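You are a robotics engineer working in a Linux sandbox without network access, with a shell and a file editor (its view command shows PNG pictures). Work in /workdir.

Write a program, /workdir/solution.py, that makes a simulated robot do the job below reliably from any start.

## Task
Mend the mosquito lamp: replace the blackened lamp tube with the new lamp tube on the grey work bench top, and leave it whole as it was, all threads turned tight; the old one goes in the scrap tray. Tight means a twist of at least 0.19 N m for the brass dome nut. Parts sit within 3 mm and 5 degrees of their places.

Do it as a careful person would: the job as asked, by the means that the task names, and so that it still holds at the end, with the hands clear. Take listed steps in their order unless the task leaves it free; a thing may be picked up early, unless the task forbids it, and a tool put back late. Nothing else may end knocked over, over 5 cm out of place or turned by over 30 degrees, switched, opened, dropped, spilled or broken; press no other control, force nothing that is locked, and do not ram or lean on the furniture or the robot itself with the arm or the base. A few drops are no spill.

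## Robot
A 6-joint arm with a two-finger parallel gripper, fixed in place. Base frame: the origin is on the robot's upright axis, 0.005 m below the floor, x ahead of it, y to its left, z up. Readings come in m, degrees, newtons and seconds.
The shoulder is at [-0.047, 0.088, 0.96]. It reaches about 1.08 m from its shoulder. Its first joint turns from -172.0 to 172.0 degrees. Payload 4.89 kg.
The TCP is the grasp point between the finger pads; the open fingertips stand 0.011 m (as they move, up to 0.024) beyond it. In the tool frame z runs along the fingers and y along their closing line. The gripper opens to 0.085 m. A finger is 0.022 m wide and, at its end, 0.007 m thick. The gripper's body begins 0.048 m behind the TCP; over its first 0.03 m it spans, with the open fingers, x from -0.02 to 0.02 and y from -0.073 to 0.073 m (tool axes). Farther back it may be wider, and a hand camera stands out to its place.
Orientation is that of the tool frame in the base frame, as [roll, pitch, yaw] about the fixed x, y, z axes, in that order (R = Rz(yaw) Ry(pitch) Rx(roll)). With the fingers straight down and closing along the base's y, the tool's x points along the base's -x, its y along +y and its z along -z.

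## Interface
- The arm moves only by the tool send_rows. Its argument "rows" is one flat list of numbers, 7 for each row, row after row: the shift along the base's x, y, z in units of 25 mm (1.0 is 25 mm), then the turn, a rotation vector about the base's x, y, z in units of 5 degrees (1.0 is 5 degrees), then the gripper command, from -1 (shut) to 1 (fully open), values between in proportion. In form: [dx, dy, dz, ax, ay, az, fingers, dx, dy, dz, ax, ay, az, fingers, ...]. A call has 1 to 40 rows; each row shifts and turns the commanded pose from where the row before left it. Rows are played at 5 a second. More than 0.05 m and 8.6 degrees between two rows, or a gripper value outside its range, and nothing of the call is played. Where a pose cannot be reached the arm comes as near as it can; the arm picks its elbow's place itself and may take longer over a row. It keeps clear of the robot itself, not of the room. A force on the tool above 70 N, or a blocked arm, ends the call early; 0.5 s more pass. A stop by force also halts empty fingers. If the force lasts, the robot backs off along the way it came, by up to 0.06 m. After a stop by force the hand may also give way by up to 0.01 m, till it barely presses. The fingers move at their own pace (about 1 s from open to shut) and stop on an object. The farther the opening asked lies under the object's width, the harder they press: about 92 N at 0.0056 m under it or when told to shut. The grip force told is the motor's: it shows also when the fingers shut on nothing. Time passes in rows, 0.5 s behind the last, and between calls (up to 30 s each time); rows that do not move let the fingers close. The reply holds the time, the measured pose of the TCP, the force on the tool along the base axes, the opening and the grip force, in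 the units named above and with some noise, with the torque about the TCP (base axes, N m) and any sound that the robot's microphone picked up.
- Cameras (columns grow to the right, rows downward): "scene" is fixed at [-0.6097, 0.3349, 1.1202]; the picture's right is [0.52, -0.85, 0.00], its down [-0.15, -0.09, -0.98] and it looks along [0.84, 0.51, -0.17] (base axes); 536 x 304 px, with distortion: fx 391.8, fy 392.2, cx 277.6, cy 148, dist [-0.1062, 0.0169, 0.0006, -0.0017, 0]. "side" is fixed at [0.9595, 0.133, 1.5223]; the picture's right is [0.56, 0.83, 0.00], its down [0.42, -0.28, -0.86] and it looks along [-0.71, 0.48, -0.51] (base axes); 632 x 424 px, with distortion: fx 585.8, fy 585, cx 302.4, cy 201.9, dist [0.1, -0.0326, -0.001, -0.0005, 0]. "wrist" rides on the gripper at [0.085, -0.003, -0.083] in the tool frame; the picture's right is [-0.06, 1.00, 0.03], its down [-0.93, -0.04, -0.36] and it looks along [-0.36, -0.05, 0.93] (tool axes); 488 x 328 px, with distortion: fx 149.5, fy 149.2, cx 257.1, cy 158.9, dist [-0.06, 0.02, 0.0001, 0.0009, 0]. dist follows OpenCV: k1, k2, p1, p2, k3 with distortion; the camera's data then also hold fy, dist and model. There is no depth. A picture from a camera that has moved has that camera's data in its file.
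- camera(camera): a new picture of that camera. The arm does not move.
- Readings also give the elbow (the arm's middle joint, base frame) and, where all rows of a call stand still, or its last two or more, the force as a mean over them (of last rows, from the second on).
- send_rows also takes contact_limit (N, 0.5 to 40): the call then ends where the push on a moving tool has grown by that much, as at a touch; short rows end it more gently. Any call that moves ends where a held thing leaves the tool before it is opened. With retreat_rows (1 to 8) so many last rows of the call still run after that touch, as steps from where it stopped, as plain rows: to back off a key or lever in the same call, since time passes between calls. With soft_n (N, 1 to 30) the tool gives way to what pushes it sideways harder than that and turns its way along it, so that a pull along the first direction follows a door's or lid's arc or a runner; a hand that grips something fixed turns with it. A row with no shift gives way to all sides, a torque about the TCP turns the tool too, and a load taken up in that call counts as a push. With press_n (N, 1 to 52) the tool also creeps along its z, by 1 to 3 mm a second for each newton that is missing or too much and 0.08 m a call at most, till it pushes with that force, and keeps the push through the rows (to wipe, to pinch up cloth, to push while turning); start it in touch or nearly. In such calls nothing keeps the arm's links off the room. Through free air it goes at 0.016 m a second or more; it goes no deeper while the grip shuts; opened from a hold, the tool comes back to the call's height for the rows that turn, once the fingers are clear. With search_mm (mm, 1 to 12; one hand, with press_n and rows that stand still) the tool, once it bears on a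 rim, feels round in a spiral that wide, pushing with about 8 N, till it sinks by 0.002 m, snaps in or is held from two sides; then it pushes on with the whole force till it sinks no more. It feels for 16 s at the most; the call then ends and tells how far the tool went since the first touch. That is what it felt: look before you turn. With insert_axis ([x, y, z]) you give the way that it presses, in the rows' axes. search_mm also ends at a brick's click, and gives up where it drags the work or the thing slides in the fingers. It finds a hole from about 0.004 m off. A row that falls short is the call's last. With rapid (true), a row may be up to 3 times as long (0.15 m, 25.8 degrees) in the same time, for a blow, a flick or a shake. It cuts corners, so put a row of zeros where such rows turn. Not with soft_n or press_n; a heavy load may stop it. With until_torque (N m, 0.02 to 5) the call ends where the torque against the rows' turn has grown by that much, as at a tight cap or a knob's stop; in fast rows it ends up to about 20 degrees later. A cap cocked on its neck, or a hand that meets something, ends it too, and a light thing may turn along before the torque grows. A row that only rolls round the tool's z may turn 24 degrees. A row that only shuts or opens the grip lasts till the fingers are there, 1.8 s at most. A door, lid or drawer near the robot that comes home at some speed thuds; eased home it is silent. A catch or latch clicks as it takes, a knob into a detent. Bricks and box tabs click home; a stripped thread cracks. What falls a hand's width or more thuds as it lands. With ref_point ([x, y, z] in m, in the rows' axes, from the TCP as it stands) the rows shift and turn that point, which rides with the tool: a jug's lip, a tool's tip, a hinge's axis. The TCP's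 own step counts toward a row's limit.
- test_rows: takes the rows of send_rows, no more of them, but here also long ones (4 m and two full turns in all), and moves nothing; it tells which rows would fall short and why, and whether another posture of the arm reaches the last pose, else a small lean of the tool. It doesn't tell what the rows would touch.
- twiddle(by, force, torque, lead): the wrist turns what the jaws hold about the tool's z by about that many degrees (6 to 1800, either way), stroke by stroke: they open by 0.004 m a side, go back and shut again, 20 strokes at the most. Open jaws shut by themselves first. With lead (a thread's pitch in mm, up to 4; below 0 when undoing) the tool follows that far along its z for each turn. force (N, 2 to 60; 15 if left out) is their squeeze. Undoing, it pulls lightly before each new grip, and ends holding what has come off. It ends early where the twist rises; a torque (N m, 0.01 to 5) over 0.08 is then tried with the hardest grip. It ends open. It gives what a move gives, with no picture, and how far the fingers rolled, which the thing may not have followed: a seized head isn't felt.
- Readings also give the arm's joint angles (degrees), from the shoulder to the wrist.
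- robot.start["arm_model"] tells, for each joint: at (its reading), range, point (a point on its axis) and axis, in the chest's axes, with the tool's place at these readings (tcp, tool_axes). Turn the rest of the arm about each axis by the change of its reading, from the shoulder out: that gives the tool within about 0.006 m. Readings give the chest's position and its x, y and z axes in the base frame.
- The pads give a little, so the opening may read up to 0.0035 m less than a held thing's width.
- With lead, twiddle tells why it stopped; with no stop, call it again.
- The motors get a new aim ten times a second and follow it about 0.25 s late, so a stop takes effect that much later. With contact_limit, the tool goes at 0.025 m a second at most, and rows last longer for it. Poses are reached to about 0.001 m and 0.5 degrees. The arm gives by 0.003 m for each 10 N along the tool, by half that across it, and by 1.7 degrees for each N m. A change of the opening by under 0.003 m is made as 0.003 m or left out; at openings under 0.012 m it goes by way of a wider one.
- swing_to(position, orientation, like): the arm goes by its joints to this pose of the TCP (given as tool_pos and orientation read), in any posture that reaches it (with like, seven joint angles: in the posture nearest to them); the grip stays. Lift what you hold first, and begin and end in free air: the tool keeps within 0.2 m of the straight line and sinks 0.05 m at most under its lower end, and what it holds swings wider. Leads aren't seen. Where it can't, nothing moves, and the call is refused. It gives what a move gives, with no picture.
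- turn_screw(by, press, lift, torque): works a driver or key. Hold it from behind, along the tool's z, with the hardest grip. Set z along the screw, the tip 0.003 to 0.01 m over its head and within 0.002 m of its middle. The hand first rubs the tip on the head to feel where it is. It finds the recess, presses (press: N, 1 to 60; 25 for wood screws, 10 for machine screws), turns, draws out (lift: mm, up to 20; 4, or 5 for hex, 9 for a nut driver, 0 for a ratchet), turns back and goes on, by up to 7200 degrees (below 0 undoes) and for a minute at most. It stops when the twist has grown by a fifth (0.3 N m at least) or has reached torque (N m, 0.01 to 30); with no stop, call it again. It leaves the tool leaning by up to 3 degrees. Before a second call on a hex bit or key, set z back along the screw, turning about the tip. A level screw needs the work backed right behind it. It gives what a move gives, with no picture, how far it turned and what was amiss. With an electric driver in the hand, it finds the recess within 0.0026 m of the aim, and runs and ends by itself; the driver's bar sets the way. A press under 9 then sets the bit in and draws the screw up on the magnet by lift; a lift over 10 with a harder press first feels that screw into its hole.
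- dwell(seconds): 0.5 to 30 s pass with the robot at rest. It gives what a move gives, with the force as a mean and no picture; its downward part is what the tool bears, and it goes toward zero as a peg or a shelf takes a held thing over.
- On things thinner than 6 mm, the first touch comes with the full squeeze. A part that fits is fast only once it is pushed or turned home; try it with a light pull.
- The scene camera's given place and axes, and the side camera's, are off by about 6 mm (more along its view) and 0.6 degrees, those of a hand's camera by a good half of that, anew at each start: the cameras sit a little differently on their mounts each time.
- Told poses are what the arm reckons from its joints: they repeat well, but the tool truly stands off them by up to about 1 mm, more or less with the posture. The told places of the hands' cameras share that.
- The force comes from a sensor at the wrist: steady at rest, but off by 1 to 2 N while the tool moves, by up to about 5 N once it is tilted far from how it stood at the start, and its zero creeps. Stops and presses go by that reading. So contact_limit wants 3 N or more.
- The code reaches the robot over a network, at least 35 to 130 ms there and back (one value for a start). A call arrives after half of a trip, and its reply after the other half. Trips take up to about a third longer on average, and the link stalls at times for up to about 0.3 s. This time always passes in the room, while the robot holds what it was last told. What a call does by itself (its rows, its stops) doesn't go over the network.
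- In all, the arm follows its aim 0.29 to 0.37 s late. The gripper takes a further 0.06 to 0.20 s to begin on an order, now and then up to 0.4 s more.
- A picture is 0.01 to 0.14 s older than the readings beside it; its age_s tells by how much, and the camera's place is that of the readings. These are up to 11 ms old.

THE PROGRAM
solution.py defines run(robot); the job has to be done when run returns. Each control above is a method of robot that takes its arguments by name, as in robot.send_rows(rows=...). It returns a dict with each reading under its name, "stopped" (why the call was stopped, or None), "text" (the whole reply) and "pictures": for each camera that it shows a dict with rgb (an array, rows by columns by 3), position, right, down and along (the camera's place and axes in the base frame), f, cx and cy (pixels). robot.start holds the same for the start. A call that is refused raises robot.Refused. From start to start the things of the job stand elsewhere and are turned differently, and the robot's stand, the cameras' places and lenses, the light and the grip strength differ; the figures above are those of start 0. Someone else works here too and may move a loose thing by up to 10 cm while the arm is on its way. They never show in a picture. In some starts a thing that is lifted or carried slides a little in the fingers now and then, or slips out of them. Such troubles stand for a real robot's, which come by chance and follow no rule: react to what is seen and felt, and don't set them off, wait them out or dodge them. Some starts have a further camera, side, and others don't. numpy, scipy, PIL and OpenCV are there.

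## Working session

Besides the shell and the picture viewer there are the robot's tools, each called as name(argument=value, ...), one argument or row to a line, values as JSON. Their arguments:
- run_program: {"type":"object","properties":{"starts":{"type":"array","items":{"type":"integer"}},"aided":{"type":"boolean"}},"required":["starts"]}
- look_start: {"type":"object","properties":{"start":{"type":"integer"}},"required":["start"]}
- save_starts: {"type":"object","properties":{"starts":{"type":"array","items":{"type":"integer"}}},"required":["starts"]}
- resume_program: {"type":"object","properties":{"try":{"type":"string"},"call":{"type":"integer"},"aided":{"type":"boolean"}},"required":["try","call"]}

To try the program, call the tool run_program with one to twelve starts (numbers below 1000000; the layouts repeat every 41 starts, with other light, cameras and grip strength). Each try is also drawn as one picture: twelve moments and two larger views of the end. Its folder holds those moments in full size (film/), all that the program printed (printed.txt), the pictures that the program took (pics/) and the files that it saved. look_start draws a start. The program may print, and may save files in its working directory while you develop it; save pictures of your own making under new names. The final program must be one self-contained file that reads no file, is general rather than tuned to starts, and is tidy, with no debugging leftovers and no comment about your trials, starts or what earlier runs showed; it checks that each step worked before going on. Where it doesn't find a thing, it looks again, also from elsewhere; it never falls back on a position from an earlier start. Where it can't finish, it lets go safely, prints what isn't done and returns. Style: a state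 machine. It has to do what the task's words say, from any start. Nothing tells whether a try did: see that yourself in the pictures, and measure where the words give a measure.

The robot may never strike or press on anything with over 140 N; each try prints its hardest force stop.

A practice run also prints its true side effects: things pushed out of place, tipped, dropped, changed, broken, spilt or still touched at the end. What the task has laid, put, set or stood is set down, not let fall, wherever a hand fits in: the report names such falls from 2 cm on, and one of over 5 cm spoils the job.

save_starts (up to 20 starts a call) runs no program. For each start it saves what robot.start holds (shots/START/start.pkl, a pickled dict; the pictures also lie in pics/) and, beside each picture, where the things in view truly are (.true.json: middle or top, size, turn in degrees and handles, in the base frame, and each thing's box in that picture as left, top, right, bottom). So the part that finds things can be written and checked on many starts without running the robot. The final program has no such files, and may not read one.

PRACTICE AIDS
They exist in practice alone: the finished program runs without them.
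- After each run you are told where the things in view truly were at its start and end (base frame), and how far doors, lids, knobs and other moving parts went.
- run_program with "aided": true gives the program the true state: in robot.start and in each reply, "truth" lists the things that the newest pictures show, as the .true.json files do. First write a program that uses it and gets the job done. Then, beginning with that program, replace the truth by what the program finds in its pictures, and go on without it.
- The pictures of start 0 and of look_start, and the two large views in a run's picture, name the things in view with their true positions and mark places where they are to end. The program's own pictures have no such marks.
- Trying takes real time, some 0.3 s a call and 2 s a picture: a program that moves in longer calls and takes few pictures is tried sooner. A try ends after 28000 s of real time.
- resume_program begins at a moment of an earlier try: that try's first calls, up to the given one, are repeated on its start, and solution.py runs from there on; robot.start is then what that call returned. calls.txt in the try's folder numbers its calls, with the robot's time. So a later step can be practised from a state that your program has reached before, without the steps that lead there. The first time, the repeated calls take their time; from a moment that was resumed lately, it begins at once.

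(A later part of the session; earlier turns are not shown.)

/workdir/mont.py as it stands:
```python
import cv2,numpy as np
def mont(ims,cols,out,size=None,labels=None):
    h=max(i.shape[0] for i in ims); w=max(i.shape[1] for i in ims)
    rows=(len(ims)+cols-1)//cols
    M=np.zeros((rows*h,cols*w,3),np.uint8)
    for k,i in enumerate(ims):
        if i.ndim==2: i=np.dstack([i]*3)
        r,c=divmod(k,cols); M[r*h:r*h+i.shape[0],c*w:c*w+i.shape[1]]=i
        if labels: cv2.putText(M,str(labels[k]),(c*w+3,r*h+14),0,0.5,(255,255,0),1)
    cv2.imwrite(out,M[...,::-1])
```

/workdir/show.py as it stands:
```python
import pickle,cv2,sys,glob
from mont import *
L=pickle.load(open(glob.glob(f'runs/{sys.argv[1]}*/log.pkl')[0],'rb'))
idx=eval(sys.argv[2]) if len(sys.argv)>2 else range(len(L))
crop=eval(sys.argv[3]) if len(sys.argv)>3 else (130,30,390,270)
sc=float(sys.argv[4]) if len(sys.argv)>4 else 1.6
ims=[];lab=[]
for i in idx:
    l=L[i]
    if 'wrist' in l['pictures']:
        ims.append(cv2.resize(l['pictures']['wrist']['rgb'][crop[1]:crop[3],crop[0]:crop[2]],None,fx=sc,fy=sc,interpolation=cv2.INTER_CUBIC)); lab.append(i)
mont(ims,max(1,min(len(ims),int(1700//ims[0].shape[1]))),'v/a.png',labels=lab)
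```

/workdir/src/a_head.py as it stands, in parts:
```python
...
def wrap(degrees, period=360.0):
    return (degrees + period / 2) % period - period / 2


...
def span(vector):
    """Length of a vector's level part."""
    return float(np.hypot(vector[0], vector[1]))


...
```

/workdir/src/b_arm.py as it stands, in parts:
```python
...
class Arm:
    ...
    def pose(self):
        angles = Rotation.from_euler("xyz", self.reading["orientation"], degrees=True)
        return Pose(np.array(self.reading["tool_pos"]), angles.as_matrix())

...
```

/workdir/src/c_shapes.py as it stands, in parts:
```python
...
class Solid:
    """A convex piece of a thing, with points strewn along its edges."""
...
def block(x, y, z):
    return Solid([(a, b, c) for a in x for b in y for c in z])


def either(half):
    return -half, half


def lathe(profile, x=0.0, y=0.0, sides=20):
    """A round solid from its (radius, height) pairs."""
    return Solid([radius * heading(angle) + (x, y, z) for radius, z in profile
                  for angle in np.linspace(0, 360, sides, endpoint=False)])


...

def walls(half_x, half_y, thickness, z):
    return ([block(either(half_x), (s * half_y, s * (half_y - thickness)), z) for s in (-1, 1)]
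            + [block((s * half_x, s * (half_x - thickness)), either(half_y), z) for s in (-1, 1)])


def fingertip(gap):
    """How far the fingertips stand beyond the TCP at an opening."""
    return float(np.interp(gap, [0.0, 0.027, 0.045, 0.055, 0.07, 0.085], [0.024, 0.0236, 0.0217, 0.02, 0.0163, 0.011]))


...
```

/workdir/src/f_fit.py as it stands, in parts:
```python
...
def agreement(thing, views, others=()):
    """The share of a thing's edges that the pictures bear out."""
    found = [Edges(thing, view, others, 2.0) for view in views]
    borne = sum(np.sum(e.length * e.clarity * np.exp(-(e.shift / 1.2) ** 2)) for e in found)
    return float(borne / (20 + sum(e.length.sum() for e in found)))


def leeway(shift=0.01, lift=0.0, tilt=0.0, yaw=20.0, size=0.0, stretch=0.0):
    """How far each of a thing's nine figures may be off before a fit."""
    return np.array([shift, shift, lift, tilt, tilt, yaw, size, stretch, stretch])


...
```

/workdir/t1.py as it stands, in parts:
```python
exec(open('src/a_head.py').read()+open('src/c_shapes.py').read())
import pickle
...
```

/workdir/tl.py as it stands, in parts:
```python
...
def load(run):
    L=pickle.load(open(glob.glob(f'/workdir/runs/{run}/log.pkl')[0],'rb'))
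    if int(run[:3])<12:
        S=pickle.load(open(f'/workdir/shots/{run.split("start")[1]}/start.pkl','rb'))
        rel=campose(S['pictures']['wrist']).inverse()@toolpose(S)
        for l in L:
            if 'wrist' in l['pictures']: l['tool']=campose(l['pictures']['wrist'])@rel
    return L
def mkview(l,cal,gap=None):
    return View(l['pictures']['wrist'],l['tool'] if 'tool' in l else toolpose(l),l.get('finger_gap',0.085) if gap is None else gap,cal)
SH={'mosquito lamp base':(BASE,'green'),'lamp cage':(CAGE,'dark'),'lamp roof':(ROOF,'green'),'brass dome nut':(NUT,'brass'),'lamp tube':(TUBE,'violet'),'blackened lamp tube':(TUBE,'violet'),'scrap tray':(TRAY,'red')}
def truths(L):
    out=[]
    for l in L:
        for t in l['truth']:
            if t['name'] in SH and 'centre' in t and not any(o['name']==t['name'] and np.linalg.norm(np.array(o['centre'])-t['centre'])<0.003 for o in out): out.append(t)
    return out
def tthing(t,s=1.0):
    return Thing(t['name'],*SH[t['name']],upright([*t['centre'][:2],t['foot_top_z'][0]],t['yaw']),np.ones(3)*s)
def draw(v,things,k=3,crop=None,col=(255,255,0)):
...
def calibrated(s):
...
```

View /workdir/v/a.png

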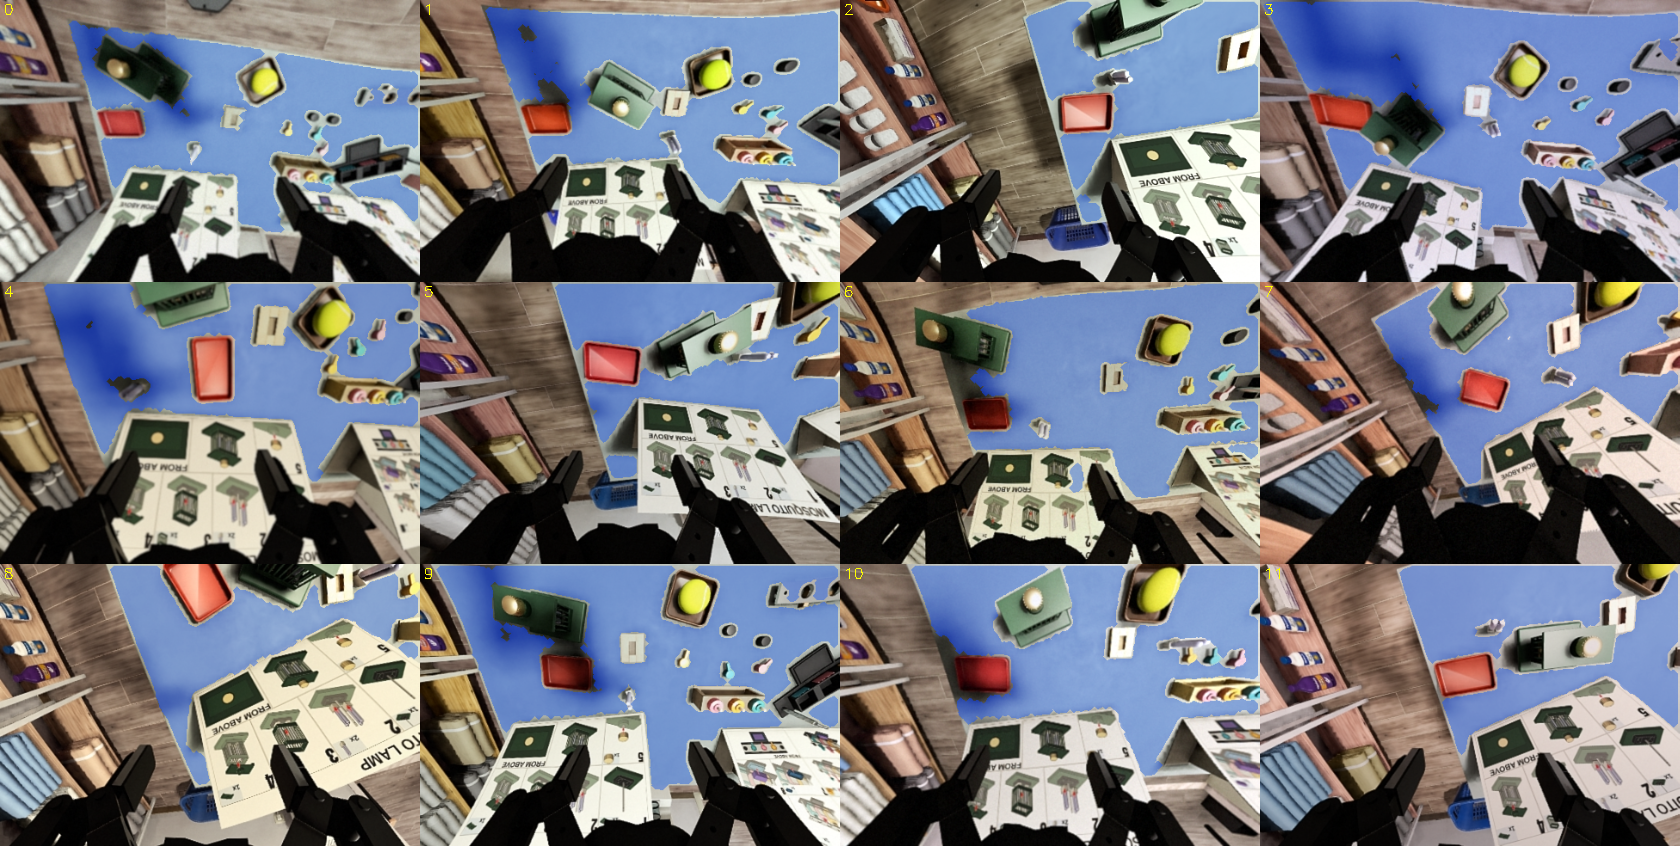

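View /workdir/v/b.png

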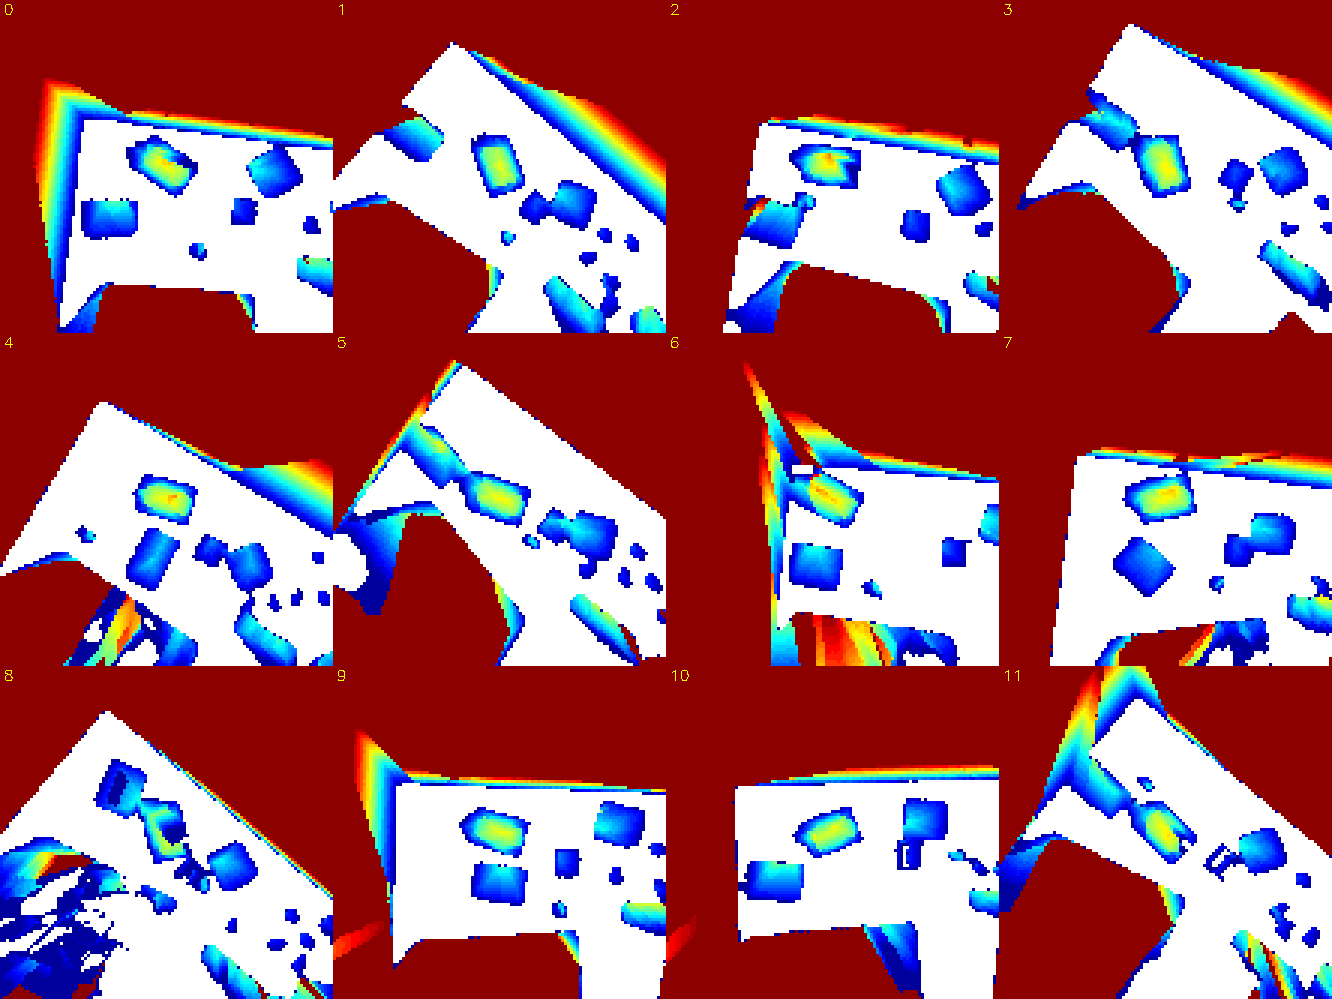

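```bash
cd /workdir && cat > t8.py <<'EOF'
from tl import *
V,cal,lamp,tube,tray=calibrated(0)
for r in ('002','004','005','006','008'):
    L=load(r+'_start0')
    print(r,[(i,l.get('tag','')[:10],round(float(l['tool'].p[2])-0.745,2)) for i,l in enumerate(L) if 'wrist' in l['pictures']])
EOF
python t8.py; python show.py 008 "range(19)" "(130,30,390,270)" 1.25
```

```text
002 [(0, '', 0.35), (1, '', 0.2), (2, '', 0.2), (3, '', 0.2), (4, '', 0.12), (6, '', 0.07), (8, '', 0.25), (9, '', 0.2), (11, '', 0.16), (12, '', 0.17)]
004 [(0, '', 0.18), (1, '', 0.21), (2, '', 0.21), (3, '', 0.04), (4, '', 0.02), (5, '', 0.19), (6, '', 0.18), (7, '', 0.14), (8, '', 0.16), (9, '', 0.23), (11, '', 0.05), (12, '', 0.04), (13, '', 0.19), (14, '', 0.18), (15, '', 0.19)]
005 [(0, '', 0.13), (1, '', 0.15), (2, '', 0.29), (3, '', 0.12), (4, '', 0.18), (5, '', 0.1), (6, '', 0.06), (7, '', 0.2), (8, '', 0.12), (9, '', 0.12), (10, '', 0.13), (11, '', 0.16)]
006 [(0, '', 0.12), (1, '', 0.12), (2, '', 0.12), (3, '', 0.12), (4, '', 0.28), (5, '', 0.12), (6, '', 0.1), (7, '', 0.09), (8, '', 0.08), (9, '', 0.07), (10, '', 0.06), (11, '', 0.05), (12, '', 0.03), (13, '', 0.03), (14, '', 0.13), (15, '', 0.18), (16, '', 0.08)]
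008 [(0, 'lamp tube', 0.25), (1, 'lamp tube', 0.09), (2, 'lamp tube', 0.09), (3, 'lamp tube', 0.16), (4, 'lamp tube', 0.09), (5, 'lamp tube', 0.13), (6, 'lamp tube', 0.13), (7, 'lamp tube', 0.12), (8, 'lamp tube', 0.22), (9, 'lamp cage', 0.22), (10, 'lamp cage', 0.15), (11, 'lamp cage', 0.14), (12, 'lamp cage', 0.14), (13, 'lamp roof', 0.19), (14, 'lamp roof', 0.21), (15, 'lamp roof', 0.2), (16, 'lamp roof', 0.16), (17, 'brass dome', 0.19), (18, 'brass dome', 0.21), (19, 'brass dome', 0.18), (20, 'brass dome', 0.17), (21, 'lamp roof', 0.17), (22, 'brass dome', 0.17), (23, 'lamp roof', 0.17), (24, 'lamp cage', 0.17), (25, 'mosquito l', 0.17)]
```

View /workdir/v/a.png

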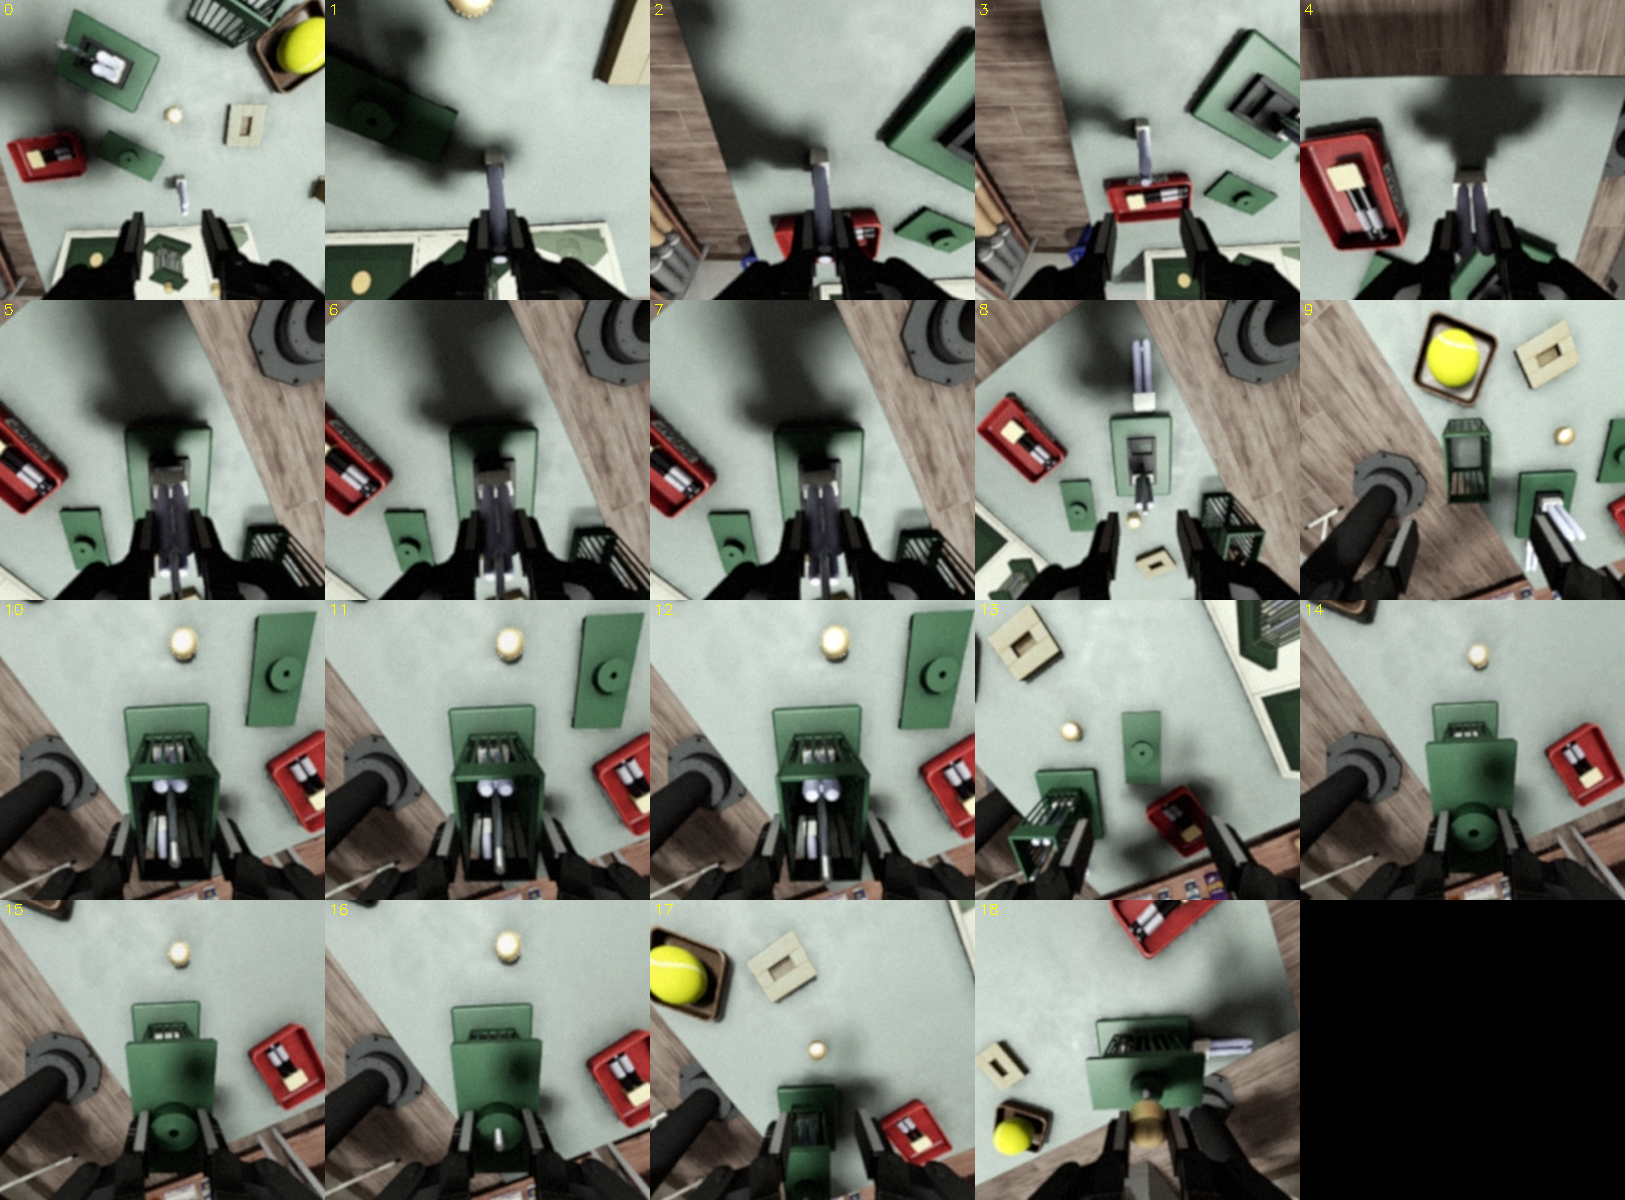

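```bash
cd /workdir && cat > t8.py <<'EOF'
from tl import *
V,cal,lamp,tube,tray=calibrated(0)
ims=[]
for r,i,name,g in (('002',4,'lamp cage',.085),('002',6,'lamp cage',.085),('005',5,'blackened lamp tube',.085),('005',6,'blackened lamp tube',.085),('004',3,'brass dome nut',.027),('004',11,'lamp roof',.031),('008',4,'lamp tube',.025),('008',3,'mosquito lamp base',.045),('008',9,'lamp cage',.075)):
    L=load(r+'_start0'); v=mkview(L[i],cal,g); v.rgb=255*(v.rgb/255)**0.6
    T=[tthing(t) for t in truths([L[i]]) if t['tilt']<3 and (r!='002' or 'tube' not in t['name'])]
    c=min([t for t in T if t.name==name],key=lambda t:span(t.pose.p-v.hand.pose.p))
    ims.append(draw(v,T,k=3.6,crop=(c.middle,155,140)))
mont(ims,3,'v/a.png')
EOF
python t8.py
```

```text
(no output)
```

View /workdir/v/a.png

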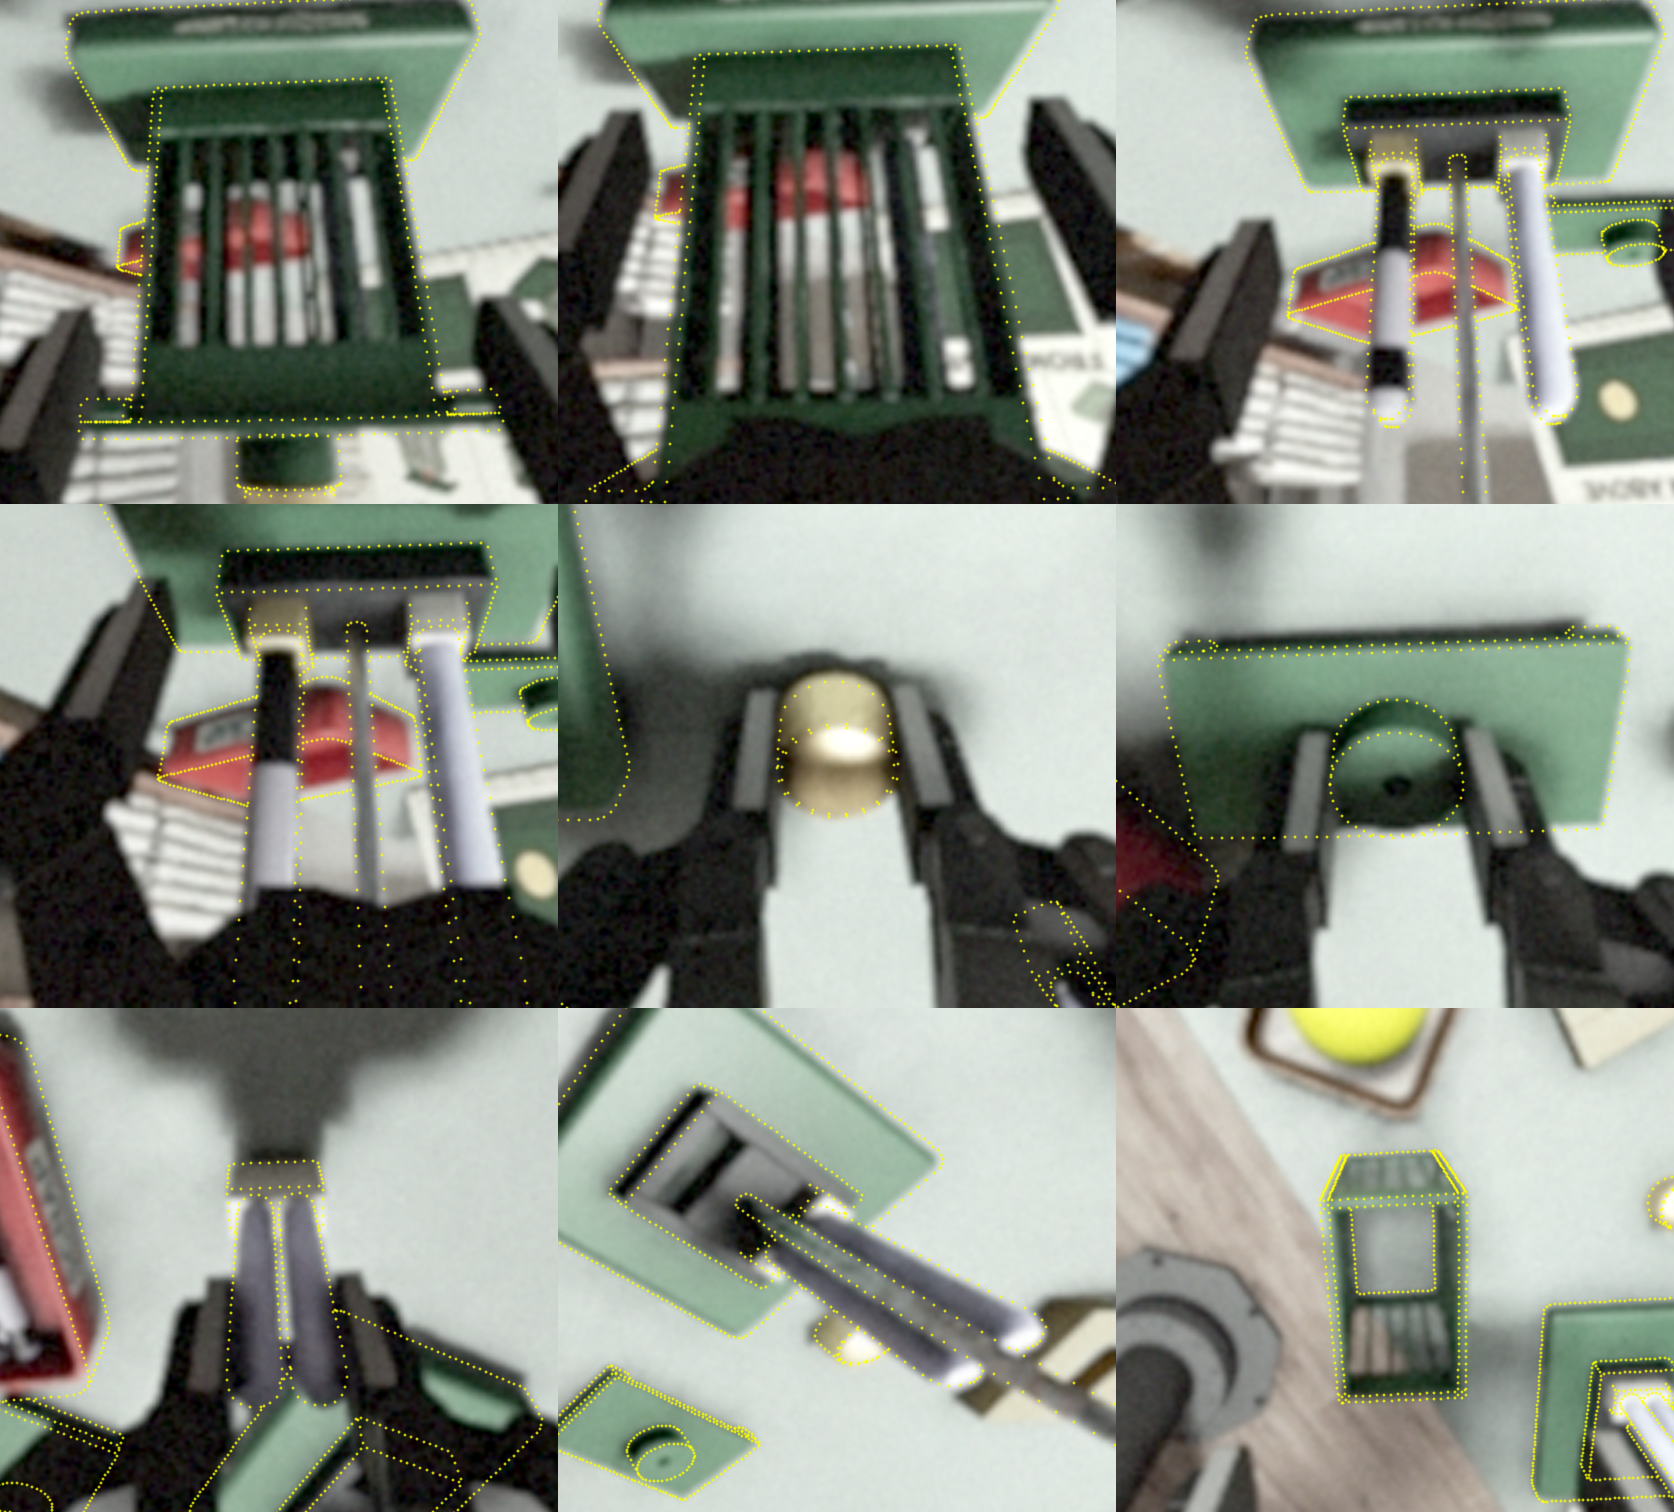

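```bash
cd /workdir && python - <<'EOF'
s=open('src/c_shapes.py').read()
a=s.index('def walls'); b=s.index('def fingertip')
s=s[:a]+'''def walls(half_x, half_y, thickness, heights):
    signs = [(1, 1), (-1, 1), (-1, -1), (1, -1), (1, 1)]
    return [Solid([(a * (half_x - inset), b * (half_y - inset), z)
                   for a, b in signs[k:k + 2] for inset in (0, thickness) for z in heights]) for k in range(4)]


'''+s[b:]
open('src/c_shapes.py','w').write(s)
EOF
cat > t9.py <<'EOF'
from tl import *
D=[calibrated(s) for s in range(12)]
def mk(ft,th,w,fx,fy,L):
    return [block(either(fx), either(fy), (0.0, ft)),*(lathe([(th/2,ft),(th/2,L-0.0055),(0.43*th,L-0.0028),(0.002,L-0.0003)],y=side*(w-th)/2,sides=14) for side in (-1,1))]
def ev(p,show=False):
    S=mk(*p); q=[];e=[]
    for V,cal,lamp,tube,tray in D:
        t=fit(replace(tube,solids=S),V[15:18],leeway(),searches=(3,2,2)); q.append(agreement(t,V[15:18])); e.append([*((t.pose.p-tube.pose.p)[:2]*1e3),wrap(t.pose.yaw-tube.pose.yaw)])
    if show: print(np.array(e).T)
    return np.mean(q),np.sqrt(np.mean(np.square(e),0))
p=np.array([0.0255,0.0107,0.0249,0.008,0.0155,0.0958]); print(ev(p,True))
for k,d in enumerate([0.0015,0.0005,0.0006,0.0004,0.0004,0.0015]):
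    r=[]
    for m in (-2,-1,1,2):
        q=p.copy(); q[k]+=m*d; a,b=ev(q); r.append('%.4f: %.3f %.1f'%(q[k],a,b[2]))
    print(k,' | '.join(r))
EOF
python t9.py
```

```text
[[ 0.358  0.341 -0.971 -0.466 -0.131  0.75   0.761 -0.679  0.047  1.131 -0.861  0.764]
 [-0.112 -0.523  0.611 -0.649 -0.084  0.935  0.55   0.283 -0.045 -0.846  0.723 -0.153]
 [ 2.008 -1.387  2.221 -1.677 -3.093  0.187 -2.812  2.011  1.059  0.764 -1.223 -1.079]]
(np.float64(0.641855727880317), array([0.685, 0.548, 1.817]))
0 0.0225: 0.646 1.7 | 0.0240: 0.648 1.7 | 0.0270: 0.628 2.0 | 0.0285: 0.612 2.1
1 0.0097: 0.593 2.3 | 0.0102: 0.619 2.2 | 0.0112: 0.658 1.7 | 0.0117: 0.662 1.4
2 0.0237: 0.649 2.0 | 0.0243: 0.649 2.0 | 0.0255: 0.628 1.6 | 0.0261: 0.607 1.9
3 0.0072: 0.638 1.7 | 0.0076: 0.643 1.7 | 0.0084: 0.636 2.0 | 0.0088: 0.625 2.2
4 0.0147: 0.637 1.8 | 0.0151: 0.641 1.8 | 0.0159: 0.637 1.9 | 0.0163: 0.628 1.9
5 0.0928: 0.609 2.3 | 0.0943: 0.626 2.2 | 0.0973: 0.644 1.6 | 0.0988: 0.630 1.7
```

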